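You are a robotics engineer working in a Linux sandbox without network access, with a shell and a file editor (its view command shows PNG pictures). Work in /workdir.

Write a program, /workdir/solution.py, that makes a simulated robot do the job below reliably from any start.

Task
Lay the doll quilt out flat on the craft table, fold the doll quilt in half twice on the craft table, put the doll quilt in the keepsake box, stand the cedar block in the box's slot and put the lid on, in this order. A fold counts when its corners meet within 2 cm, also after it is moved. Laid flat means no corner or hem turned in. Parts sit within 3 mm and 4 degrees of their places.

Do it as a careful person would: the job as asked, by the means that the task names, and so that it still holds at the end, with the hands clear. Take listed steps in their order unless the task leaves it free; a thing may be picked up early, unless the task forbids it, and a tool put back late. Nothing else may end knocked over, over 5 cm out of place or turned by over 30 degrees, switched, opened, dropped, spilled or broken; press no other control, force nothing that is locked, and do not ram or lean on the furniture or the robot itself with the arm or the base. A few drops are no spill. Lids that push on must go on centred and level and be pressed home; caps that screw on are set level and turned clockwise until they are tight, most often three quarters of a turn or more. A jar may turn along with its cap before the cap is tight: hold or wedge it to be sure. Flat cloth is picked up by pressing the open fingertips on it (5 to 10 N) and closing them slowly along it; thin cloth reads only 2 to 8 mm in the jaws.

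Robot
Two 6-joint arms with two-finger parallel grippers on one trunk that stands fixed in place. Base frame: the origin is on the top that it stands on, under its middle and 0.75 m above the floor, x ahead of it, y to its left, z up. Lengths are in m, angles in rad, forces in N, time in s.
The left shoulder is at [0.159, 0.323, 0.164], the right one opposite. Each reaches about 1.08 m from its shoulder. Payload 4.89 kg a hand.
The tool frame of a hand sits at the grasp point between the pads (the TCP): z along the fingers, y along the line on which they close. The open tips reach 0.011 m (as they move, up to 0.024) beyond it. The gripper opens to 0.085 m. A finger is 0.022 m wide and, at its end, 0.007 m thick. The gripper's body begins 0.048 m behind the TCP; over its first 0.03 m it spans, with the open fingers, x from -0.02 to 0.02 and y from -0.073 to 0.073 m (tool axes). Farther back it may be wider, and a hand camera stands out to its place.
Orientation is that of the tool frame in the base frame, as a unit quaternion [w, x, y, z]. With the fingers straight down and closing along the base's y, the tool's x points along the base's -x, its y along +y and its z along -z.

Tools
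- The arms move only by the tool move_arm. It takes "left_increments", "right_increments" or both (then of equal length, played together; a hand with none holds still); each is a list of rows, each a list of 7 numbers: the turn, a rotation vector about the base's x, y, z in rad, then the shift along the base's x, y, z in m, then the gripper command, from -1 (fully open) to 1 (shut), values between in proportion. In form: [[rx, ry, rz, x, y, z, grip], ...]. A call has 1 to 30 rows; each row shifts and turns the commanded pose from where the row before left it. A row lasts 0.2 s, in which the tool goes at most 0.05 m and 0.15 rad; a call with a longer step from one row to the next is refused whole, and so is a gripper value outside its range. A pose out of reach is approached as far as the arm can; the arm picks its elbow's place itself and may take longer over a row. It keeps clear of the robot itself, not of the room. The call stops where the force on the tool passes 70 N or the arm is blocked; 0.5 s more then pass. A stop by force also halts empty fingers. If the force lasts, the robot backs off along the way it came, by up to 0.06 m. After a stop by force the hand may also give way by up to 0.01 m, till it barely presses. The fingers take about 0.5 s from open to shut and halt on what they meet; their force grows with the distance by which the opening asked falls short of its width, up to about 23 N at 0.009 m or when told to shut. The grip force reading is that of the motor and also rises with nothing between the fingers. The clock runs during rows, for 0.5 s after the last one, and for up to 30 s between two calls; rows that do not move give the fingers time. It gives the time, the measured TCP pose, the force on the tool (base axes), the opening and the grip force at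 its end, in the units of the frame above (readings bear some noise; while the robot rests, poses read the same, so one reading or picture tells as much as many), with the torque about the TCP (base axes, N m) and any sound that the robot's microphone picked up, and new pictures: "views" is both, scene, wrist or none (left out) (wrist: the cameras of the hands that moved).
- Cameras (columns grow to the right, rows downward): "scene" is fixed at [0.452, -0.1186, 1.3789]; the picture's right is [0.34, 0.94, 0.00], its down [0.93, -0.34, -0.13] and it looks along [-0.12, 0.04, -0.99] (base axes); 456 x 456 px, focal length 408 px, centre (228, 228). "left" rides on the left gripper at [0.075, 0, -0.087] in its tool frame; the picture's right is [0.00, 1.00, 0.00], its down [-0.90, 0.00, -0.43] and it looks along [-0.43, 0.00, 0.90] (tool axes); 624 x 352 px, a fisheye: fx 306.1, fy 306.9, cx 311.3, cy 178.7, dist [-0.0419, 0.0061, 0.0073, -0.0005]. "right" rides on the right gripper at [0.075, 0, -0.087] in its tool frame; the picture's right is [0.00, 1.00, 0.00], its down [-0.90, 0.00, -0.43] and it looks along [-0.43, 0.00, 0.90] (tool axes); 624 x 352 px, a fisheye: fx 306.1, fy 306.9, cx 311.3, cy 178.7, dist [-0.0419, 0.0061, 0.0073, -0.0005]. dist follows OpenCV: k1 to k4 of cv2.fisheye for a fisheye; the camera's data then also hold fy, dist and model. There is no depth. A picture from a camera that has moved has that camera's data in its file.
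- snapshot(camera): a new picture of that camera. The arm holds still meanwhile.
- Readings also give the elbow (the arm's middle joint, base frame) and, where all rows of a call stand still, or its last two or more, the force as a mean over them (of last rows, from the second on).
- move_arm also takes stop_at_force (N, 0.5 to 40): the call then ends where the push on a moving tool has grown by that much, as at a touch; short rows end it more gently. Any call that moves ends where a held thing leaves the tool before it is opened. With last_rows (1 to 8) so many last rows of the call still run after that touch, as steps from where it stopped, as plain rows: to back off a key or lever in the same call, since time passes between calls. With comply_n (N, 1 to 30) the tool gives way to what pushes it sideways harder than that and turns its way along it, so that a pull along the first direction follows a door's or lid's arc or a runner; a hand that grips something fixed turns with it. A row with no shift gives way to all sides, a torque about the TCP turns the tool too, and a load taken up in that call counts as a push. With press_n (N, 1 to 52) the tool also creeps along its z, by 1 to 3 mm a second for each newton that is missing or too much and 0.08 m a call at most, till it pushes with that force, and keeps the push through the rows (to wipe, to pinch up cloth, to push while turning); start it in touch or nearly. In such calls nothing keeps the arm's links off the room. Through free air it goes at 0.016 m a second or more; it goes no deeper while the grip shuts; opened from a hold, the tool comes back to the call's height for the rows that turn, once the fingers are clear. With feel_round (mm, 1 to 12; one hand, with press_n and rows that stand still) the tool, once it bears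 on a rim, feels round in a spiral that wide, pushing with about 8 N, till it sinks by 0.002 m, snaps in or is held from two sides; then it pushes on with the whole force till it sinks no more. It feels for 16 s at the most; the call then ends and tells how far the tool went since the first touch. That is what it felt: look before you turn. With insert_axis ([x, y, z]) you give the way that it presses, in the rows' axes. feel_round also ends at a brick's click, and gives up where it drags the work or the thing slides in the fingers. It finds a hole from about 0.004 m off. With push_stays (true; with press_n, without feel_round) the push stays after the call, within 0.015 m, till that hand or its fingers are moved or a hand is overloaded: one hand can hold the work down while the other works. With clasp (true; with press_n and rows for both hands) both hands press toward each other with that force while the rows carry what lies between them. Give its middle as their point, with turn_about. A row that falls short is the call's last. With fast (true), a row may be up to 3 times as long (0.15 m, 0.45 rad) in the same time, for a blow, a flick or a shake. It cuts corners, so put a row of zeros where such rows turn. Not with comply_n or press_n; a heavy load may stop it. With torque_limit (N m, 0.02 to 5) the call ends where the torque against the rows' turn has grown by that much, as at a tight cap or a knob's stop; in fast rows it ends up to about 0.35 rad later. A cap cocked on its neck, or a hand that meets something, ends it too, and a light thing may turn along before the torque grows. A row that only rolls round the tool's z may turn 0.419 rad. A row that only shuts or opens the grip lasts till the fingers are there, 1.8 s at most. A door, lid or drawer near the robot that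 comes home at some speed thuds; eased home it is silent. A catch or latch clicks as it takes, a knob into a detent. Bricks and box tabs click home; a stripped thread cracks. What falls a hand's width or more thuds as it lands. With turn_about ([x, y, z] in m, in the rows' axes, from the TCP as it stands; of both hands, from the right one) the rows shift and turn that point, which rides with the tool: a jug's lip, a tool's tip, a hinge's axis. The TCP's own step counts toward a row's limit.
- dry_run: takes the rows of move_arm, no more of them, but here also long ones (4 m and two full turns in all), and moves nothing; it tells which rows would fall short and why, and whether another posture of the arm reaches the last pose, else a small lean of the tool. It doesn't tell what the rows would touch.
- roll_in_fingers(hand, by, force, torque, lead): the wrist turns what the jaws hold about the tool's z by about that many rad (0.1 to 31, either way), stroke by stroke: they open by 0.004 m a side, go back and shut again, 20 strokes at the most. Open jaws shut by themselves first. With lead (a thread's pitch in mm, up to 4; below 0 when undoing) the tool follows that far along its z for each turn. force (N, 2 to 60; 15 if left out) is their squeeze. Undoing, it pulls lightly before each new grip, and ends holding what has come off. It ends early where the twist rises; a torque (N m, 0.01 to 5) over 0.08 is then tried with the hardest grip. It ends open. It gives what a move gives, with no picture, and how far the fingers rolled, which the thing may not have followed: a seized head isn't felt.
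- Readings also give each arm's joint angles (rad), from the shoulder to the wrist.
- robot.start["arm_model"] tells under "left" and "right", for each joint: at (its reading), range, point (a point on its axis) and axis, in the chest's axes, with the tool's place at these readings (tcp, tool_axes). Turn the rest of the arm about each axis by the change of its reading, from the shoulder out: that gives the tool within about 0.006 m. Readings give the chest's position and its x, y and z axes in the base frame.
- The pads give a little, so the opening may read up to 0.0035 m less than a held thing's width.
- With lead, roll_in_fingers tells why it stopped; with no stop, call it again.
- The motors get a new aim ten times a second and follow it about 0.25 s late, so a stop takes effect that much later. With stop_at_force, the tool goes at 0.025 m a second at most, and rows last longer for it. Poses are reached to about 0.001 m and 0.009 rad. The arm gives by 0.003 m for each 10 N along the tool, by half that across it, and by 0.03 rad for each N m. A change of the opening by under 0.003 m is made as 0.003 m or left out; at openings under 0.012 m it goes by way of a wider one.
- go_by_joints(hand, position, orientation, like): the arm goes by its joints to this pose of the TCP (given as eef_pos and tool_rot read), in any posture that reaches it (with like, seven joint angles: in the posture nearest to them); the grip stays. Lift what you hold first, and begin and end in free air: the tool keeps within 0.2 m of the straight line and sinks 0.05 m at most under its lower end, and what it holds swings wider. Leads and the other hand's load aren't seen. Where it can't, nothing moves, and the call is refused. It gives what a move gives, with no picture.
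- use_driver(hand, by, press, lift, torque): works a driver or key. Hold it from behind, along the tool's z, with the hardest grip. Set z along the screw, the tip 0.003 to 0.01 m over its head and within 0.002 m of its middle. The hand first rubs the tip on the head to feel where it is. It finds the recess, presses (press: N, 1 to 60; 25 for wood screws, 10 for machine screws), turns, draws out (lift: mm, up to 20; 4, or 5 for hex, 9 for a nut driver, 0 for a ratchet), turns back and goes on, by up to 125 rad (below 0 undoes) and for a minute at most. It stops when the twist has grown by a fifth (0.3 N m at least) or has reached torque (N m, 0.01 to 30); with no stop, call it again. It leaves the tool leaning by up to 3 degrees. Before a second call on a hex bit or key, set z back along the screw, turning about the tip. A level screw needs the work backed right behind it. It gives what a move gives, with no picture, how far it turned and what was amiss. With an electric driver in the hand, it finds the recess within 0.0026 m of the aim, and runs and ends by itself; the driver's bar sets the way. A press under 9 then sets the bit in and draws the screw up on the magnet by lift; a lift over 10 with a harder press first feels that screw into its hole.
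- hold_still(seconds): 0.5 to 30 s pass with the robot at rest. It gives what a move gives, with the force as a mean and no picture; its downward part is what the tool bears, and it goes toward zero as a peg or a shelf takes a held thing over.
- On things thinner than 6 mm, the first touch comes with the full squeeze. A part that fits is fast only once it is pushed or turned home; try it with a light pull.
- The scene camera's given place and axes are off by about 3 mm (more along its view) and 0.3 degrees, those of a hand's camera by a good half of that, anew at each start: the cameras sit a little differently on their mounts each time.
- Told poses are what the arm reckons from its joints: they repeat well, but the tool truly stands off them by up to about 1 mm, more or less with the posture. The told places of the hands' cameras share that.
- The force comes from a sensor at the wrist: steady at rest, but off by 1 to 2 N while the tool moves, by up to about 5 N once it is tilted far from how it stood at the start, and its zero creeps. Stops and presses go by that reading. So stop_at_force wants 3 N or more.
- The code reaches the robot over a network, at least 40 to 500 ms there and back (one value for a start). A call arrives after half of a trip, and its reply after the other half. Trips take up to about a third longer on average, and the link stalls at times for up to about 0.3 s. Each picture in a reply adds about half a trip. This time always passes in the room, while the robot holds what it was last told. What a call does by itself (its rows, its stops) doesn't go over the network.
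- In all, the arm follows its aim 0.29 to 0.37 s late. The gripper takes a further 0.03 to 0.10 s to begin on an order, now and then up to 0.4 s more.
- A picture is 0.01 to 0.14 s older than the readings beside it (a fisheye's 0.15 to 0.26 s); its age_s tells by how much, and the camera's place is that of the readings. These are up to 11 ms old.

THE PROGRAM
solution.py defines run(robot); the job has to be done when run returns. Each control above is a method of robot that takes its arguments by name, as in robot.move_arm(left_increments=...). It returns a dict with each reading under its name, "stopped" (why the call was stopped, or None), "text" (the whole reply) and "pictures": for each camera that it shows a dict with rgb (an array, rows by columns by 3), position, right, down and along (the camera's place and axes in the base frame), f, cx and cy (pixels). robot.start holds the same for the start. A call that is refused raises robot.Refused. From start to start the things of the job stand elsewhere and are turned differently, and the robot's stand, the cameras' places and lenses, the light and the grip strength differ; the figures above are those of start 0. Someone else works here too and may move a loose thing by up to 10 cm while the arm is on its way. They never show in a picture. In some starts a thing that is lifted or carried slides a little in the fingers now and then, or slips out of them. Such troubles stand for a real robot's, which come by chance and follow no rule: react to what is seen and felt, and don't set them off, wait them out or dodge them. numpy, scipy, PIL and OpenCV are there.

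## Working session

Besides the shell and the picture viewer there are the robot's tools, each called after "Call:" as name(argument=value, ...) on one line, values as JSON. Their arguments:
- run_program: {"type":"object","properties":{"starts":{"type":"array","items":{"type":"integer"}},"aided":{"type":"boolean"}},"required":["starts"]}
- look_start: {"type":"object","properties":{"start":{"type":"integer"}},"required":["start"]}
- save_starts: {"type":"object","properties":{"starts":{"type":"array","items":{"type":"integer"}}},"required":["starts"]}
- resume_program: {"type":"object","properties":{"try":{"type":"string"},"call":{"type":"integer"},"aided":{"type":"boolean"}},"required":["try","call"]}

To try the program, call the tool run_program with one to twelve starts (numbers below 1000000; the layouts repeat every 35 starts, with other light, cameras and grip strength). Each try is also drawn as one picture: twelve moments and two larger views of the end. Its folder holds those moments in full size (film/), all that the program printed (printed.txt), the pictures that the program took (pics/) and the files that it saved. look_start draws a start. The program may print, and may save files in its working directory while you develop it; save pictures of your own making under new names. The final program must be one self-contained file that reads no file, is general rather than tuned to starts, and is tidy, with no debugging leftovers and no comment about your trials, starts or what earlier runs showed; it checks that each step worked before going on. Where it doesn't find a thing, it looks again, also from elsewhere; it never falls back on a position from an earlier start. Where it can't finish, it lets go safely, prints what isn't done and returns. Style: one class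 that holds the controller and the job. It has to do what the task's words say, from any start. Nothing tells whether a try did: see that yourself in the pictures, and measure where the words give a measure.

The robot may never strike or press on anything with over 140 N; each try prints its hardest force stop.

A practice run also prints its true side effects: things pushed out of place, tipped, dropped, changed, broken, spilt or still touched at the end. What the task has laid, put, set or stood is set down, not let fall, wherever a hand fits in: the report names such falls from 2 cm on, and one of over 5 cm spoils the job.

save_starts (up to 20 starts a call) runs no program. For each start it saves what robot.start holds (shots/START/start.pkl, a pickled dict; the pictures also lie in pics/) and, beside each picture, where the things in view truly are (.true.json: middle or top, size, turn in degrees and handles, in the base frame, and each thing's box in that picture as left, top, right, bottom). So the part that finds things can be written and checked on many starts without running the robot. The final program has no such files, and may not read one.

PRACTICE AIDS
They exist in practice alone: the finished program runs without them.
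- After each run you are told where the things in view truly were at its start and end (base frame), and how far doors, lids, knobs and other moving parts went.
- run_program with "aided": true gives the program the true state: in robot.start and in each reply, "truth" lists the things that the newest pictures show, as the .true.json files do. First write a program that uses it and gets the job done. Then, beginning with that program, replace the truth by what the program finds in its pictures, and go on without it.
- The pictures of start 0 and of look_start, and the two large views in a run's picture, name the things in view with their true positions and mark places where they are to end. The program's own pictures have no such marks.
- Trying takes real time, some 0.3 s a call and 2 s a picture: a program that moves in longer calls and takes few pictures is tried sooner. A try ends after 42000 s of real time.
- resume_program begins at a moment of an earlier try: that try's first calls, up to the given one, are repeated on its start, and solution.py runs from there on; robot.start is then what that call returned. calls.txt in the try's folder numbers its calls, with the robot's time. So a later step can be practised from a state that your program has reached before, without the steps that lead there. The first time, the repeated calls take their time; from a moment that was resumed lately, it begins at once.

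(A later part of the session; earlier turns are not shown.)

Call:
run_program(starts=[0,1,2,3,4,5,6,7,8,9,10,11], aided=true)

```text
start 0: the program ran to its end; ended at 31 s after 16 calls; force stops 0; side effects: none; picture: runs/008_start0/film.png
truly, at the start (base frame, m): doll quilt middle [0.434, 0.053, 0.027], its own corners [[0.446, 0.027, 0.001], [0.497, 0.159, 0.026], [0.468, 0.172, 0.025], [0.398, -0.046, 0.001]], 19% lying open; craft table top [0.34, 0.05, 0.0], turned 90.0 degrees; keepsake box top [0.542, -0.246, 0.006], turned 162.0 degrees; keepsake box middle [0.536, -0.264, 0.032], turned 162.0 degrees; cedar block middle [0.68, 0.33, 0.03], turned 50.0 degrees; keepsake box lid middle [0.406, 0.433, 0.022], turned 106.0 degrees
truly, at the end (base frame, m): doll quilt middle [0.434, 0.053, 0.027], its own corners [[0.446, 0.027, 0.001], [0.497, 0.159, 0.026], [0.468, 0.172, 0.025], [0.398, -0.046, 0.001]], 19% lying open; craft table top [0.34, 0.05, 0.0], turned 90.0 degrees; keepsake box top [0.542, -0.246, 0.006], turned 162.0 degrees; keepsake box middle [0.536, -0.264, 0.032], turned 162.0 degrees; cedar block middle [0.68, 0.33, 0.03], turned 50.0 degrees; keepsake box lid middle [0.406, 0.433, 0.022], turned 106.0 degrees; cedar block board middle [0.668, 0.35, 0.004], turned 92.0 degrees
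 t=29.7 r=26 l: [0.449 0.5   0.3  ][0 0 0] f[ 0.3 -0.3 -0.2] w0.0851 r: [0.435 0.143 0.189][90 25  0] f[-0.4 -0.7  0.3] w0.0851

start 1: the program ran to its end; ended at 25 s after 16 calls; force stops 0; side effects: none; picture: runs/008_start1/film.png
truly, at the start (base frame, m): doll quilt middle [0.391, 0.134, 0.024], its own corners [[0.407, 0.106, 0.001], [0.487, 0.204, 0.023], [0.358, 0.219, 0.001], [0.285, 0.031, 0.002]], 23% lying open; craft table top [0.29, 0.1, 0.0], turned 90.0 degrees; keepsake box top [0.494, -0.281, 0.006], turned 90.0 degrees; keepsake box middle [0.475, -0.281, 0.032], turned 90.0 degrees; cedar block middle [0.635, 0.458, 0.03], turned 162.0 degrees; keepsake box lid middle [0.374, 0.485, 0.022], turned 79.0 degrees; cedar block board middle [0.622, 0.445, 0.004], turned 83.0 degrees
truly, at the end (base frame, m): doll quilt middle [0.391, 0.134, 0.024], its own corners [[0.407, 0.106, 0.001], [0.487, 0.204, 0.023], [0.358, 0.219, 0.001], [0.285, 0.031, 0.002]], 23% lying open; craft table top [0.29, 0.1, 0.0], turned 90.0 degrees; keepsake box top [0.494, -0.281, 0.006], turned 90.0 degrees; keepsake box middle [0.475, -0.281, 0.032], turned 90.0 degrees; cedar block middle [0.635, 0.458, 0.03], turned 162.0 degrees; keepsake box lid middle [0.374, 0.485, 0.022], turned 79.0 degrees; cedar block board middle [0.622, 0.445, 0.004], turned 83.0 degrees
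 t=24.7 r=23 l: [0.45  0.501 0.3  ][0 0 0] f[-0.2 -0.3 -0.4] w0.0852 r: [0.391 0.224 0.19 ][90 25  0] f[ 0.4 -0.2 -0.8] w0.0852

start 2: the program ran to its end; ended at 30 s after 16 calls; force stops 0; side effects: none; picture: runs/008_start2/film.png
truly, at the start (base frame, m): doll quilt middle [0.447, 0.121, 0.021], its own corners [[0.457, 0.089, 0.001], [0.557, 0.158, 0.007], [0.499, 0.234, 0.001], [0.356, 0.017, 0.001]], 29% lying open; craft table top [0.29, 0.1, 0.0], turned 90.0 degrees; keepsake box top [0.486, -0.197, 0.006], turned 104.0 degrees; keepsake box middle [0.468, -0.201, 0.032], turned 104.0 degrees; cedar block middle [0.601, 0.369, 0.03], turned 90.0 degrees; keepsake box lid middle [0.387, 0.477, 0.022], turned 96.0 degrees; cedar block board middle [0.601, 0.369, 0.004], turned 90.0 degrees
truly, at the end (base frame, m): doll quilt middle [0.447, 0.121, 0.021], its own corners [[0.457, 0.089, 0.001], [0.557, 0.158, 0.007], [0.499, 0.234, 0.001], [0.356, 0.017, 0.001]], 29% lying open; craft table top [0.29, 0.1, 0.0], turned 90.0 degrees; keepsake box top [0.486, -0.197, 0.006], turned 104.0 degrees; keepsake box middle [0.468, -0.201, 0.032], turned 104.0 degrees; cedar block middle [0.601, 0.369, 0.03], turned 90.0 degrees; keepsake box lid middle [0.387, 0.477, 0.022], turned 96.0 degrees; cedar block board middle [0.601, 0.369, 0.004], turned 90.0 degrees
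 t=28.9 r=25 l: [0.449 0.499 0.3  ][0 0 0] f[-0.2 -0.2 -0.6] w0.0851 r: [0.447 0.212 0.188][90 25  0] f[ 0.2 -0.3 -0.3] w0.0851

start 3: the program ran to its end; ended at 28 s after 16 calls; force stops 0; side effects: none; picture: runs/008_start3/film.png
truly, at the start (base frame, m): doll quilt middle [0.472, 0.111, 0.021], its own corners [[0.483, 0.072, 0.001], [0.586, 0.184, 0.015], [0.457, 0.182, 0.001], [0.402, 0.031, 0.001]], 24% lying open; craft table top [0.29, 0.1, 0.0], turned 90.0 degrees; keepsake box top [0.468, -0.163, 0.006], turned 83.0 degrees; keepsake box middle [0.449, -0.161, 0.032], turned 83.0 degrees; cedar block middle [0.589, 0.359, 0.03], turned -57.0 degrees; keepsake box lid middle [0.353, 0.497, 0.022], turned -3.0 degrees
truly, at the end (base frame, m): doll quilt middle [0.472, 0.111, 0.021], its own corners [[0.483, 0.072, 0.001], [0.586, 0.184, 0.015], [0.457, 0.182, 0.001], [0.402, 0.031, 0.001]], 24% lying open; craft table top [0.29, 0.1, 0.0], turned 90.0 degrees; keepsake box top [0.468, -0.163, 0.006], turned 83.0 degrees; keepsake box middle [0.449, -0.161, 0.032], turned 83.0 degrees; cedar block middle [0.589, 0.359, 0.03], turned -57.0 degrees; keepsake box lid middle [0.353, 0.497, 0.022], turned -3.0 degrees; cedar block board middle [0.618, 0.353, 0.004], turned 110.0 degrees
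 t=27.2 r=23 l: [0.45  0.501 0.3  ][0 0 0] f[-0.2 -0.3 -0.3] w0.085 r: [0.471 0.2   0.189][90 25  0] f[ 1.6  0.5 -0.8] w0.085

start 4: the program ran to its end; ended at 28 s after 16 calls; force stops 0; side effects: none; picture: runs/008_start4/film.png
truly, at the start (base frame, m): doll quilt middle [0.426, 0.172, 0.023], its own corners [[0.439, 0.142, 0.001], [0.525, 0.251, 0.028], [0.43, 0.241, 0.001], [0.341, 0.105, 0.001]], 24% lying open; craft table top [0.29, 0.1, 0.0], turned 90.0 degrees; keepsake box top [0.484, -0.209, 0.006], turned 27.0 degrees; keepsake box middle [0.476, -0.192, 0.032], turned 27.0 degrees; cedar block middle [0.637, 0.455, 0.022], turned 170.0 degrees; keepsake box lid middle [0.362, 0.485, 0.022], turned 108.0 degrees
truly, at the end (base frame, m): doll quilt middle [0.426, 0.172, 0.023], its own corners [[0.439, 0.142, 0.001], [0.525, 0.251, 0.028], [0.43, 0.241, 0.001], [0.341, 0.105, 0.001]], 24% lying open; craft table top [0.29, 0.1, 0.0], turned 90.0 degrees; keepsake box top [0.484, -0.209, 0.006], turned 27.0 degrees; keepsake box middle [0.476, -0.192, 0.032], turned 27.0 degrees; cedar block middle [0.637, 0.455, 0.022], turned 170.0 degrees; keepsake box lid middle [0.362, 0.485, 0.022], turned 108.0 degrees; cedar block board middle [0.61, 0.368, 0.004], turned 83.0 degrees
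 t=27.6 r=24 l: [0.45 0.5  0.3 ][0 0 0] f[ 0.  -0.4  0.5] w0.0853 r: [0.426 0.264 0.19 ][90 25  0] f[ 0.  -0.8 -0.8] w0.0853

start 5: the program ran to its end; ended at 26 s after 16 calls; force stops 0; side effects: none; picture: runs/008_start5/film.png
truly, at the start (base frame, m): doll quilt middle [0.434, 0.038, 0.021], its own corners [[0.457, 0.002, 0.001], [0.529, 0.072, 0.007], [0.4, 0.123, 0.001], [0.378, -0.073, 0.001]], 27% lying open; craft table top [0.34, 0.05, 0.0], turned 90.0 degrees; keepsake box top [0.531, -0.305, 0.006], turned -18.0 degrees; keepsake box middle [0.537, -0.287, 0.032], turned -18.0 degrees; cedar block middle [0.697, 0.412, 0.022], turned 157.0 degrees; keepsake box lid middle [0.422, 0.441, 0.022], turned -119.0 degrees; cedar block board middle [0.677, 0.325, 0.004], turned 96.0 degrees
truly, at the end (base frame, m): doll quilt middle [0.434, 0.038, 0.021], its own corners [[0.457, 0.002, 0.001], [0.529, 0.072, 0.007], [0.4, 0.123, 0.001], [0.378, -0.073, 0.001]], 27% lying open; craft table top [0.34, 0.05, 0.0], turned 90.0 degrees; keepsake box top [0.531, -0.305, 0.006], turned -18.0 degrees; keepsake box middle [0.537, -0.287, 0.032], turned -18.0 degrees; cedar block middle [0.697, 0.412, 0.022], turned 157.0 degrees; keepsake box lid middle [0.422, 0.441, 0.022], turned -119.0 degrees; cedar block board middle [0.677, 0.325, 0.004], turned 96.0 degrees
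 t=25.3 r=24 l: [0.45  0.499 0.3  ][0 0 0] f[ 0.2 -0.6 -0.2] w0.085 r: [0.433 0.126 0.189][89 25  0] f[-0.4  2.1  0.4] w0.085

start 6: the program ran to its end; ended at 29 s after 16 calls; force stops 0; side effects: none; picture: runs/008_start6/film.png
truly, at the start (base frame, m): doll quilt middle [0.513, 0.026, 0.021], its own corners [[0.524, -0.013, 0.001], [0.612, 0.051, 0.006], [0.565, 0.143, 0.001], [0.413, -0.085, 0.013]], 30% lying open; craft table top [0.34, 0.05, 0.0], turned 90.0 degrees; keepsake box top [0.505, -0.27, 0.006], turned -7.0 degrees; keepsake box middle [0.507, -0.251, 0.032], turned -7.0 degrees; cedar block middle [0.693, 0.288, 0.027], turned 126.0 degrees; keepsake box lid middle [0.428, 0.441, 0.022], turned 105.0 degrees
truly, at the end (base frame, m): doll quilt middle [0.513, 0.026, 0.021], its own corners [[0.524, -0.013, 0.001], [0.612, 0.051, 0.006], [0.565, 0.143, 0.001], [0.413, -0.085, 0.013]], 30% lying open; craft table top [0.34, 0.05, 0.0], turned 90.0 degrees; keepsake box top [0.505, -0.27, 0.006], turned -7.0 degrees; keepsake box middle [0.507, -0.251, 0.032], turned -7.0 degrees; cedar block middle [0.693, 0.288, 0.027], turned 126.0 degrees; keepsake box lid middle [0.428, 0.441, 0.022], turned 105.0 degrees; cedar block board middle [0.668, 0.349, 0.004], turned 94.0 degrees
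 t=28.5 r=25 l: [0.45  0.5   0.301][0 0 0] f[-0.2 -0.3 -0.3] w0.0851 r: [0.512 0.117 0.189][90 26  0] f[-0.1  0.7  0.9] w0.0851

start 7: the program ran to its end; ended at 26 s after 16 calls; force stops 0; side effects: none; picture: runs/008_start7/film.png
truly, at the start (base frame, m): doll quilt middle [0.455, 0.159, 0.021], its own corners [[0.479, 0.128, 0.001], [0.546, 0.246, 0.024], [0.453, 0.302, 0.001], [0.377, 0.055, 0.001]], 29% lying open; craft table top [0.29, 0.1, 0.0], turned 90.0 degrees; keepsake box top [0.454, -0.221, 0.006], turned -71.0 degrees; keepsake box middle [0.472, -0.215, 0.032], turned -71.0 degrees; cedar block middle [0.639, 0.422, 0.03], turned 22.0 degrees; keepsake box lid middle [0.378, 0.467, 0.022], turned 100.0 degrees
truly, at the end (base frame, m): doll quilt middle [0.455, 0.159, 0.021], its own corners [[0.479, 0.128, 0.001], [0.546, 0.246, 0.024], [0.453, 0.302, 0.001], [0.377, 0.055, 0.001]], 29% lying open; craft table top [0.29, 0.1, 0.0], turned 90.0 degrees; keepsake box top [0.454, -0.221, 0.006], turned -71.0 degrees; keepsake box middle [0.472, -0.215, 0.032], turned -71.0 degrees; cedar block middle [0.639, 0.422, 0.03], turned 22.0 degrees; keepsake box lid middle [0.378, 0.467, 0.022], turned 100.0 degrees; cedar block board middle [0.623, 0.373, 0.004], turned 97.0 degrees
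 t=25.8 r=25 l: [0.451 0.5   0.3  ][0 0 0] f[-0.2 -1.1  0.5] w0.0853 r: [0.455 0.249 0.189][90 26  0] f[ 0.5 -0.6  2.8] w0.0853

start 8: the program ran to its end; ended at 33 s after 16 calls; force stops 0; side effects: none; picture: runs/008_start8/film.png
truly, at the start (base frame, m): doll quilt middle [0.43, 0.161, 0.02], its own corners [[0.446, 0.118, 0.001], [0.535, 0.195, 0.006], [0.425, 0.239, 0.001], [0.339, 0.061, 0.001]], 28% lying open; craft table top [0.29, 0.1, 0.0], turned 90.0 degrees; keepsake box top [0.52, -0.154, 0.006], turned 87.0 degrees; keepsake box middle [0.501, -0.153, 0.032], turned 87.0 degrees; cedar block middle [0.643, 0.44, 0.03], turned -171.0 degrees; keepsake box lid middle [0.377, 0.486, 0.022], turned 75.0 degrees
truly, at the end (base frame, m): doll quilt middle [0.43, 0.161, 0.02], its own corners [[0.446, 0.118, 0.001], [0.535, 0.195, 0.006], [0.425, 0.239, 0.001], [0.339, 0.061, 0.001]], 28% lying open; craft table top [0.29, 0.1, 0.0], turned 90.0 degrees; keepsake box top [0.52, -0.154, 0.006], turned 87.0 degrees; keepsake box middle [0.501, -0.153, 0.032], turned 87.0 degrees; cedar block middle [0.643, 0.44, 0.03], turned -171.0 degrees; keepsake box lid middle [0.377, 0.486, 0.022], turned 75.0 degrees; cedar block board middle [0.625, 0.412, 0.004], turned 82.0 degrees
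 t=31.8 r=27 l: [0.45 0.5  0.3 ][0 0 0] f[ 0.4 -0.3 -0.5] w0.0851 r: [0.43  0.251 0.189][90 25  0] f[ 0.2 -0.9 -0.8] w0.0851

start 9: the program ran to its end; ended at 25 s after 16 calls; force stops 0; side effects: none; picture: runs/008_start9/film.png
truly, at the start (base frame, m): doll quilt middle [0.437, 0.103, 0.024], its own corners [[0.453, 0.07, 0.001], [0.539, 0.187, 0.025], [0.407, 0.212, 0.001], [0.372, -0.002, 0.001]], 24% lying open; craft table top [0.29, 0.1, 0.0], turned 90.0 degrees; keepsake box top [0.463, -0.27, 0.006], turned 171.0 degrees; keepsake box middle [0.46, -0.289, 0.032], turned 171.0 degrees; cedar block middle [0.608, 0.388, 0.03], turned -30.0 degrees; keepsake box lid middle [0.389, 0.469, 0.022], turned 164.0 degrees; cedar block board middle [0.61, 0.42, 0.004], turned 96.0 degrees
truly, at the end (base frame, m): doll quilt middle [0.437, 0.103, 0.024], its own corners [[0.453, 0.07, 0.001], [0.539, 0.187, 0.025], [0.407, 0.212, 0.001], [0.372, -0.002, 0.001]], 24% lying open; craft table top [0.29, 0.1, 0.0], turned 90.0 degrees; keepsake box top [0.463, -0.27, 0.006], turned 171.0 degrees; keepsake box middle [0.46, -0.289, 0.032], turned 171.0 degrees; cedar block middle [0.608, 0.388, 0.03], turned -30.0 degrees; keepsake box lid middle [0.389, 0.469, 0.022], turned 164.0 degrees; cedar block board middle [0.61, 0.42, 0.004], turned 96.0 degrees
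 t=24.4 r=23 l: [0.45 0.5  0.3 ][ 0  0 -1] f[-0.4 -0.6  0.1] w0.0852 r: [0.436 0.192 0.189][90 26  0] f[-0.2 -0.7  0.6] w0.0852

start 10: the program ran to its end; ended at 33 s after 16 calls; force stops 0; side effects: none; picture: runs/008_start10/film.png
truly, at the start (base frame, m): doll quilt middle [0.353, 0.1, 0.023], its own corners [[0.377, 0.071, 0.001], [0.442, 0.181, 0.033], [0.361, 0.223, 0.001], [0.324, 0.015, 0.003]], 26% lying open; craft table top [0.29, 0.1, 0.0], turned 90.0 degrees; keepsake box top [0.469, -0.134, 0.006], turned 168.0 degrees; keepsake box middle [0.465, -0.153, 0.032], turned 168.0 degrees; cedar block middle [0.619, 0.358, 0.028], turned -51.0 degrees; keepsake box lid middle [0.372, 0.475, 0.022], turned -163.0 degrees; cedar block board middle [0.625, 0.421, 0.004], turned 95.0 degrees
truly, at the end (base frame, m): doll quilt middle [0.353, 0.1, 0.023], its own corners [[0.377, 0.071, 0.001], [0.442, 0.181, 0.033], [0.361, 0.223, 0.001], [0.324, 0.015, 0.003]], 26% lying open; craft table top [0.29, 0.1, 0.0], turned 90.0 degrees; keepsake box top [0.469, -0.134, 0.006], turned 168.0 degrees; keepsake box middle [0.465, -0.153, 0.032], turned 168.0 degrees; cedar block middle [0.619, 0.358, 0.028], turned -51.0 degrees; keepsake box lid middle [0.372, 0.475, 0.022], turned -163.0 degrees; cedar block board middle [0.625, 0.421, 0.004], turned 95.0 degrees
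 t=32.4 r=27 l: [0.45  0.501 0.3  ][0 0 0] f[-0.6 -0.1  0.4] w0.0851 r: [0.354 0.19  0.19 ][90 26  0] f[ 0.6 -0.1 -1.1] w0.0851

start 11: the program ran to its end; ended at 29 s after 16 calls; force stops 0; side effects: none; picture: runs/008_start11/film.png
truly, at the start (base frame, m): doll quilt middle [0.461, 0.02, 0.023], its own corners [[0.481, 0.0, 0.001], [0.55, 0.115, 0.004], [0.436, 0.123, 0.001], [0.381, -0.094, 0.002]], 25% lying open; craft table top [0.34, 0.05, 0.0], turned 90.0 degrees; keepsake box top [0.554, -0.329, 0.006], turned 118.0 degrees; keepsake box middle [0.537, -0.338, 0.032], turned 118.0 degrees; cedar block middle [0.694, 0.373, 0.027], turned -124.0 degrees; keepsake box lid middle [0.402, 0.415, 0.022], turned -115.0 degrees
truly, at the end (base frame, m): doll quilt middle [0.461, 0.02, 0.023], its own corners [[0.481, 0.0, 0.001], [0.55, 0.115, 0.004], [0.436, 0.123, 0.001], [0.381, -0.094, 0.002]], 25% lying open; craft table top [0.34, 0.05, 0.0], turned 90.0 degrees; keepsake box top [0.554, -0.329, 0.006], turned 118.0 degrees; keepsake box middle [0.537, -0.338, 0.032], turned 118.0 degrees; cedar block middle [0.694, 0.373, 0.027], turned -124.0 degrees; keepsake box lid middle [0.402, 0.415, 0.022], turned -115.0 degrees; cedar block board middle [0.663, 0.314, 0.004], turned 79.0 degrees
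 t=28.7 r=27 l: [0.45 0.5  0.3 ][0 0 0] f[ 0.5  0.2 -0.1] w0.0851 r: [0.461 0.11  0.189][90 26  0] f[ 0.8  0.7 -0.6] w0.0851
```

```bash
cd /workdir; ls runs; df -h /workdir | tail -1
```

```text
003_start26
004_start26
005_start26
006_start26
007_start26
008_start0
008_start1
008_start10
008_start11
008_start2
008_start3
008_start4
008_start5
008_start6
008_start7
008_start8
008_start9
/dev/vda        252G  1.7G   80G   3% /
```

Call:
run_program(starts=[12,13,14,15,16,17,18,19,20,21,22,23], aided=true)

```text
start 12: the program ran to its end; ended at 28 s after 16 calls; force stops 0; side effects: none; picture: runs/009_start12/film.png
truly, at the start (base frame, m): doll quilt middle [0.435, 0.06, 0.021], its own corners [[0.458, 0.026, 0.001], [0.53, 0.152, 0.024], [0.404, 0.134, 0.001], [0.362, -0.059, 0.005]], 28% lying open; craft table top [0.34, 0.05, 0.0], turned 90.0 degrees; keepsake box top [0.481, -0.278, 0.006], turned -8.0 degrees; keepsake box middle [0.484, -0.259, 0.032], turned -8.0 degrees; cedar block middle [0.712, 0.378, 0.022], turned -70.0 degrees; keepsake box lid middle [0.441, 0.442, 0.022], turned 97.0 degrees; cedar block board middle [0.673, 0.324, 0.004], turned 101.0 degrees
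truly, at the end (base frame, m): doll quilt middle [0.435, 0.06, 0.021], its own corners [[0.458, 0.026, 0.001], [0.53, 0.152, 0.024], [0.404, 0.134, 0.001], [0.362, -0.059, 0.005]], 28% lying open; craft table top [0.34, 0.05, 0.0], turned 90.0 degrees; keepsake box top [0.481, -0.278, 0.006], turned -8.0 degrees; keepsake box middle [0.484, -0.259, 0.032], turned -8.0 degrees; cedar block middle [0.712, 0.378, 0.022], turned -70.0 degrees; keepsake box lid middle [0.441, 0.442, 0.022], turned 97.0 degrees; cedar block board middle [0.673, 0.324, 0.004], turned 101.0 degrees
 t=27.3 r=23 l: [0.45 0.5  0.3 ][0 0 0] f[-0.6 -0.2 -0.4] w0.0851 r: [0.435 0.151 0.19 ][90 25  0] f[0.8 0.4 0.1] w0.0851

start 13: the program ran to its end; ended at 23 s after 16 calls; force stops 0; side effects: none; picture: runs/009_start13/film.png
truly, at the start (base frame, m): doll quilt middle [0.363, 0.107, 0.02], its own corners [[0.38, 0.079, 0.001], [0.453, 0.16, 0.001], [0.383, 0.196, 0.001], [0.276, -0.023, 0.002]], 27% lying open; craft table top [0.29, 0.1, 0.0], turned 90.0 degrees; keepsake box top [0.466, -0.269, 0.006], turned -75.0 degrees; keepsake box middle [0.484, -0.264, 0.032], turned -75.0 degrees; cedar block middle [0.657, 0.418, 0.027], turned 13.0 degrees; keepsake box lid middle [0.358, 0.497, 0.022], turned -114.0 degrees; cedar block board middle [0.609, 0.405, 0.004], turned 80.0 degrees
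truly, at the end (base frame, m): doll quilt middle [0.363, 0.107, 0.02], its own corners [[0.38, 0.079, 0.001], [0.453, 0.16, 0.001], [0.383, 0.196, 0.001], [0.276, -0.023, 0.002]], 27% lying open; craft table top [0.29, 0.1, 0.0], turned 90.0 degrees; keepsake box top [0.466, -0.269, 0.006], turned -75.0 degrees; keepsake box middle [0.484, -0.264, 0.032], turned -75.0 degrees; cedar block middle [0.657, 0.418, 0.027], turned 13.0 degrees; keepsake box lid middle [0.358, 0.497, 0.022], turned -114.0 degrees; cedar block board middle [0.609, 0.405, 0.004], turned 80.0 degrees
 t=22.8 r=22 l: [0.451 0.5   0.299][0 0 0] f[0.4 0.2 0.3] w0.0853 r: [0.364 0.197 0.189][89 26  0] f[0.3 0.1 1. ] w0.0853

start 14: the program ran to its end; ended at 25 s after 16 calls; force stops 0; side effects: none; picture: runs/009_start14/film.png
truly, at the start (base frame, m): doll quilt middle [0.41, 0.129, 0.024], its own corners [[0.433, 0.095, 0.001], [0.501, 0.218, 0.008], [0.331, 0.155, 0.037], [0.399, 0.037, 0.006]], 23% lying open; craft table top [0.29, 0.1, 0.0], turned 90.0 degrees; keepsake box top [0.468, -0.247, 0.006], turned -109.0 degrees; keepsake box middle [0.486, -0.253, 0.032], turned -109.0 degrees; cedar block middle [0.635, 0.409, 0.03], turned 121.0 degrees; keepsake box lid middle [0.374, 0.469, 0.022], turned 97.0 degrees; cedar block board middle [0.619, 0.436, 0.004], turned 84.0 degrees
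truly, at the end (base frame, m): doll quilt middle [0.41, 0.129, 0.024], its own corners [[0.433, 0.095, 0.001], [0.501, 0.218, 0.008], [0.331, 0.155, 0.037], [0.399, 0.037, 0.006]], 23% lying open; craft table top [0.29, 0.1, 0.0], turned 90.0 degrees; keepsake box top [0.468, -0.247, 0.006], turned -109.0 degrees; keepsake box middle [0.486, -0.253, 0.032], turned -109.0 degrees; cedar block middle [0.635, 0.409, 0.03], turned 121.0 degrees; keepsake box lid middle [0.374, 0.469, 0.022], turned 97.0 degrees; cedar block board middle [0.619, 0.436, 0.004], turned 84.0 degrees
 t=24.4 r=22 l: [0.451 0.501 0.3  ][0 0 0] f[ 0.3 -0.2  0.3] w0.0851 r: [0.411 0.219 0.189][90 26  0] f[-1.4 -0.5 -0.6] w0.0851

start 15: the program ran to its end; ended at 24 s after 16 calls; force stops 0; side effects: none; picture: runs/009_start15/film.png
truly, at the start (base frame, m): doll quilt middle [0.486, 0.09, 0.02], its own corners [[0.495, 0.059, 0.001], [0.589, 0.127, 0.004], [0.492, 0.187, 0.001], [0.41, -0.005, 0.001]], 28% lying open; craft table top [0.29, 0.1, 0.0], turned 90.0 degrees; keepsake box top [0.511, -0.152, 0.006], turned -173.0 degrees; keepsake box middle [0.513, -0.171, 0.032], turned -173.0 degrees; cedar block middle [0.638, 0.375, 0.03], turned -25.0 degrees; keepsake box lid middle [0.362, 0.477, 0.022], turned 92.0 degrees
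truly, at the end (base frame, m): doll quilt middle [0.486, 0.09, 0.02], its own corners [[0.495, 0.059, 0.001], [0.589, 0.127, 0.004], [0.492, 0.187, 0.001], [0.41, -0.005, 0.001]], 28% lying open; craft table top [0.29, 0.1, 0.0], turned 90.0 degrees; keepsake box top [0.511, -0.152, 0.006], turned -173.0 degrees; keepsake box middle [0.513, -0.171, 0.032], turned -173.0 degrees; cedar block middle [0.638, 0.375, 0.03], turned -25.0 degrees; keepsake box lid middle [0.362, 0.477, 0.022], turned 92.0 degrees; cedar block board middle [0.61, 0.369, 0.004], turned 84.0 degrees
 t=24.3 r=22 l: [0.45  0.501 0.3  ][0 0 0] f[-0.7 -0.3 -0.5] w0.085 r: [0.486 0.18  0.189][90 25  0] f[-0.8  0.3  0.4] w0.085

start 16: the program ran to its end; ended at 28 s after 16 calls; force stops 0; side effects: none; picture: runs/009_start16/film.png
truly, at the start (base frame, m): doll quilt middle [0.436, 0.098, 0.021], its own corners [[0.458, 0.078, 0.001], [0.523, 0.206, 0.018], [0.443, 0.186, 0.001], [0.346, -0.017, 0.001]], 27% lying open; craft table top [0.29, 0.1, 0.0], turned 90.0 degrees; keepsake box top [0.505, -0.235, 0.006], turned 10.0 degrees; keepsake box middle [0.501, -0.217, 0.032], turned 10.0 degrees; cedar block middle [0.633, 0.353, 0.03], turned 120.0 degrees; keepsake box lid middle [0.372, 0.477, 0.022], turned 105.0 degrees; cedar block board middle [0.608, 0.365, 0.004], turned 84.0 degrees
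truly, at the end (base frame, m): doll quilt middle [0.436, 0.098, 0.021], its own corners [[0.458, 0.078, 0.001], [0.523, 0.206, 0.018], [0.443, 0.186, 0.001], [0.346, -0.017, 0.001]], 27% lying open; craft table top [0.29, 0.1, 0.0], turned 90.0 degrees; keepsake box top [0.505, -0.235, 0.006], turned 10.0 degrees; keepsake box middle [0.501, -0.217, 0.032], turned 10.0 degrees; cedar block middle [0.633, 0.353, 0.03], turned 120.0 degrees; keepsake box lid middle [0.372, 0.477, 0.022], turned 105.0 degrees; cedar block board middle [0.608, 0.365, 0.004], turned 84.0 degrees
 t=27.4 r=24 l: [0.45  0.499 0.3  ][0 0 0] f[-0.7  0.2 -0.1] w0.0852 r: [0.437 0.188 0.19 ][90 25  0] f[ 1.2  0.7 -1. ] w0.0852

start 17: the program ran to its end; ended at 27 s after 16 calls; force stops 0; side effects: none; picture: runs/009_start17/film.png
truly, at the start (base frame, m): doll quilt middle [0.532, 0.055, 0.024], its own corners [[0.547, 0.022, 0.001], [0.646, 0.106, 0.013], [0.524, 0.131, 0.001], [0.455, -0.023, 0.003]], 23% lying open; craft table top [0.34, 0.05, 0.0], turned 90.0 degrees; keepsake box top [0.546, -0.224, 0.006], turned 79.0 degrees; keepsake box middle [0.528, -0.221, 0.032], turned 79.0 degrees; cedar block middle [0.676, 0.375, 0.03], turned -19.0 degrees; keepsake box lid middle [0.377, 0.409, 0.022], turned 126.0 degrees; cedar block board middle [0.662, 0.349, 0.004], turned 64.0 degrees
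truly, at the end (base frame, m): doll quilt middle [0.532, 0.055, 0.024], its own corners [[0.547, 0.022, 0.001], [0.646, 0.106, 0.013], [0.524, 0.131, 0.001], [0.455, -0.023, 0.003]], 23% lying open; craft table top [0.34, 0.05, 0.0], turned 90.0 degrees; keepsake box top [0.546, -0.224, 0.006], turned 79.0 degrees; keepsake box middle [0.528, -0.221, 0.032], turned 79.0 degrees; cedar block middle [0.676, 0.375, 0.03], turned -19.0 degrees; keepsake box lid middle [0.377, 0.409, 0.022], turned 126.0 degrees; cedar block board middle [0.662, 0.349, 0.004], turned 64.0 degrees
 t=26.8 r=23 l: [0.45  0.5   0.301][0 0 0] f[ 0.2 -0.3 -0.3] w0.0853 r: [0.533 0.144 0.189][90 25  0] f[ 0.8  1.7 -0.4] w0.0853

start 18: the program ran to its end; ended at 31 s after 16 calls; force stops 0; side effects: none; picture: runs/009_start18/film.png
truly, at the start (base frame, m): doll quilt middle [0.381, 0.133, 0.024], its own corners [[0.406, 0.109, 0.001], [0.476, 0.23, 0.021], [0.389, 0.249, 0.001], [0.331, 0.07, 0.001]], 29% lying open; craft table top [0.29, 0.1, 0.0], turned 90.0 degrees; keepsake box top [0.44, -0.258, 0.006], turned -13.0 degrees; keepsake box middle [0.445, -0.24, 0.032], turned -13.0 degrees; cedar block middle [0.656, 0.367, 0.022], turned 111.0 degrees; keepsake box lid middle [0.376, 0.465, 0.022], turned -83.0 degrees
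truly, at the end (base frame, m): doll quilt middle [0.381, 0.133, 0.024], its own corners [[0.406, 0.109, 0.001], [0.476, 0.23, 0.021], [0.389, 0.249, 0.001], [0.331, 0.07, 0.001]], 29% lying open; craft table top [0.29, 0.1, 0.0], turned 90.0 degrees; keepsake box top [0.44, -0.258, 0.006], turned -13.0 degrees; keepsake box middle [0.445, -0.24, 0.032], turned -13.0 degrees; cedar block middle [0.656, 0.367, 0.022], turned 111.0 degrees; keepsake box lid middle [0.376, 0.465, 0.022], turned -83.0 degrees; cedar block board middle [0.615, 0.457, 0.004], turned 62.0 degrees
 t=29.9 r=26 l: [0.45  0.501 0.3  ][0 0 0] f[-0.1 -0.8  0. ] w0.0851 r: [0.382 0.224 0.188][90 25  0] f[-0.4  0.8  0.9] w0.0851

start 19: the program ran to its end; ended at 27 s after 16 calls; force stops 0; side effects: none; picture: runs/009_start19/film.png
truly, at the start (base frame, m): doll quilt middle [0.447, 0.012, 0.02], its own corners [[0.46, -0.017, 0.001], [0.529, 0.107, 0.016], [0.442, 0.121, 0.001], [0.358, -0.118, 0.002]], 27% lying open; craft table top [0.34, 0.05, 0.0], turned 90.0 degrees; keepsake box top [0.512, -0.262, 0.006], turned 19.0 degrees; keepsake box middle [0.506, -0.244, 0.032], turned 19.0 degrees; cedar block middle [0.734, 0.35, 0.009], turned -127.0 degrees; keepsake box lid middle [0.435, 0.432, 0.022], turned -98.0 degrees; cedar block board middle [0.671, 0.325, 0.004], turned 105.0 degrees
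truly, at the end (base frame, m): doll quilt middle [0.447, 0.012, 0.02], its own corners [[0.46, -0.017, 0.001], [0.529, 0.107, 0.016], [0.442, 0.121, 0.001], [0.358, -0.118, 0.002]], 27% lying open; craft table top [0.34, 0.05, 0.0], turned 90.0 degrees; keepsake box top [0.512, -0.262, 0.006], turned 19.0 degrees; keepsake box middle [0.506, -0.244, 0.032], turned 19.0 degrees; cedar block middle [0.734, 0.35, 0.009], turned -127.0 degrees; keepsake box lid middle [0.435, 0.432, 0.022], turned -98.0 degrees; cedar block board middle [0.671, 0.325, 0.004], turned 105.0 degrees
 t=27.3 r=24 l: [0.451 0.501 0.3  ][0 0 0] f[-0.3 -0.4  1.1] w0.0853 r: [0.448 0.102 0.189][90 26  0] f[ 0.8 -0.1  1.3] w0.0853

start 20: the program ran to its end; ended at 23 s after 16 calls; force stops 0; side effects: none; picture: runs/009_start20/film.png
truly, at the start (base frame, m): doll quilt middle [0.347, 0.113, 0.019], its own corners [[0.367, 0.079, 0.001], [0.445, 0.156, 0.001], [0.338, 0.2, 0.001], [0.242, 0.004, 0.004]], 32% lying open; craft table top [0.29, 0.1, 0.0], turned 90.0 degrees; keepsake box top [0.473, -0.226, 0.006], turned -21.0 degrees; keepsake box middle [0.48, -0.208, 0.032], turned -21.0 degrees; cedar block middle [0.629, 0.367, 0.028], turned 113.0 degrees; keepsake box lid middle [0.353, 0.488, 0.022], turned -139.0 degrees
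truly, at the end (base frame, m): doll quilt middle [0.347, 0.113, 0.019], its own corners [[0.367, 0.079, 0.001], [0.445, 0.156, 0.001], [0.338, 0.2, 0.001], [0.242, 0.004, 0.004]], 32% lying open; craft table top [0.29, 0.1, 0.0], turned 90.0 degrees; keepsake box top [0.473, -0.226, 0.006], turned -21.0 degrees; keepsake box middle [0.48, -0.208, 0.032], turned -21.0 degrees; cedar block middle [0.629, 0.367, 0.028], turned 113.0 degrees; keepsake box lid middle [0.353, 0.488, 0.022], turned -139.0 degrees; cedar block board middle [0.629, 0.427, 0.004], turned 93.0 degrees
 t=23.3 r=21 l: [0.45  0.501 0.3  ][0 0 0] f[-0.4 -0.4 -0.3] w0.0851 r: [0.348 0.203 0.188][90 26  0] f[ 0.5 -0.1  0.1] w0.0851

start 21: the program ran to its end; ended at 26 s after 16 calls; force stops 0; side effects: none; picture: runs/009_start21/film.png
truly, at the start (base frame, m): doll quilt middle [0.422, 0.058, 0.022], its own corners [[0.437, 0.019, 0.001], [0.509, 0.132, 0.001], [0.433, 0.197, 0.014], [0.334, -0.059, 0.002]], 27% lying open; craft table top [0.34, 0.05, 0.0], turned 90.0 degrees; keepsake box top [0.476, -0.249, 0.006], turned -84.0 degrees; keepsake box middle [0.495, -0.247, 0.032], turned -84.0 degrees; cedar block middle [0.697, 0.37, 0.03], turned 172.0 degrees; keepsake box lid middle [0.471, 0.289, 0.022], turned 6.0 degrees; cedar block board middle [0.669, 0.372, 0.004], turned 93.0 degrees
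truly, at the end (base frame, m): doll quilt middle [0.422, 0.058, 0.022], its own corners [[0.437, 0.019, 0.001], [0.509, 0.132, 0.001], [0.433, 0.197, 0.014], [0.334, -0.059, 0.002]], 27% lying open; craft table top [0.34, 0.05, 0.0], turned 90.0 degrees; keepsake box top [0.476, -0.249, 0.006], turned -84.0 degrees; keepsake box middle [0.495, -0.247, 0.032], turned -84.0 degrees; cedar block middle [0.697, 0.37, 0.03], turned 172.0 degrees; keepsake box lid middle [0.471, 0.289, 0.022], turned 6.0 degrees; cedar block board middle [0.669, 0.372, 0.004], turned 93.0 degrees
 t=25.5 r=23 l: [0.45 0.5  0.3 ][0 0 0] f[ 0.2  0.7 -0.2] w0.0851 r: [0.422 0.148 0.188][90 26  0] f[ 0.1 -0.2 -0.1] w0.0851

start 22: the program ran to its end; ended at 33 s after 16 calls; force stops 0; side effects: none; picture: runs/009_start22/film.png
truly, at the start (base frame, m): doll quilt middle [0.388, 0.017, 0.022], its own corners [[0.415, -0.006, 0.001], [0.481, 0.121, 0.014], [0.345, 0.116, 0.001], [0.326, -0.106, 0.001]], 28% lying open; craft table top [0.34, 0.05, 0.0], turned 90.0 degrees; keepsake box top [0.524, -0.206, 0.006], turned 81.0 degrees; keepsake box middle [0.505, -0.203, 0.032], turned 81.0 degrees; cedar block middle [0.699, 0.339, 0.03], turned -77.0 degrees; keepsake box lid middle [0.436, 0.449, 0.022], turned 91.0 degrees; cedar block board middle [0.665, 0.369, 0.004], turned 97.0 degrees
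truly, at the end (base frame, m): doll quilt middle [0.388, 0.017, 0.022], its own corners [[0.415, -0.006, 0.001], [0.481, 0.121, 0.014], [0.345, 0.116, 0.001], [0.326, -0.106, 0.001]], 28% lying open; craft table top [0.34, 0.05, 0.0], turned 90.0 degrees; keepsake box top [0.524, -0.206, 0.006], turned 81.0 degrees; keepsake box middle [0.505, -0.203, 0.032], turned 81.0 degrees; cedar block middle [0.699, 0.339, 0.03], turned -77.0 degrees; keepsake box lid middle [0.436, 0.449, 0.022], turned 91.0 degrees; cedar block board middle [0.665, 0.369, 0.004], turned 97.0 degrees
 t=32.6 r=27 l: [0.45  0.501 0.301][0 0 0] f[-0.1 -0.2  0.2] w0.0851 r: [0.388 0.108 0.189][90 26  0] f[ 1.1 -0.6  0.1] w0.0851

start 23: the program ran to its end; ended at 29 s after 16 calls; force stops 0; side effects: none; picture: runs/009_start23/film.png
truly, at the start (base frame, m): doll quilt middle [0.428, 0.017, 0.021], its own corners [[0.452, -0.014, 0.001], [0.538, 0.069, 0.002], [0.425, 0.085, 0.001], [0.358, -0.1, 0.002]], 30% lying open; craft table top [0.34, 0.05, 0.0], turned 90.0 degrees; keepsake box top [0.532, -0.269, 0.006], turned -18.0 degrees; keepsake box middle [0.538, -0.251, 0.032], turned -18.0 degrees; cedar block middle [0.7, 0.442, 0.009], turned 175.0 degrees; keepsake box lid middle [0.433, 0.442, 0.022], turned -168.0 degrees; cedar block board middle [0.65, 0.364, 0.004], turned 79.0 degrees
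truly, at the end (base frame, m): doll quilt middle [0.428, 0.017, 0.021], its own corners [[0.452, -0.014, 0.001], [0.538, 0.069, 0.002], [0.425, 0.085, 0.001], [0.358, -0.1, 0.002]], 30% lying open; craft table top [0.34, 0.05, 0.0], turned 90.0 degrees; keepsake box top [0.532, -0.269, 0.006], turned -18.0 degrees; keepsake box middle [0.538, -0.251, 0.032], turned -18.0 degrees; cedar block middle [0.7, 0.442, 0.009], turned 175.0 degrees; keepsake box lid middle [0.433, 0.442, 0.022], turned -168.0 degrees; cedar block board middle [0.65, 0.364, 0.004], turned 79.0 degrees
 t=28.6 r=25 l: [0.45 0.5  0.3 ][0 0 0] f[-0.1 -0.2  0.3] w0.0852 r: [0.427 0.108 0.188][90 26  0] f[ 0.1 -0.2  0.4] w0.0852
```

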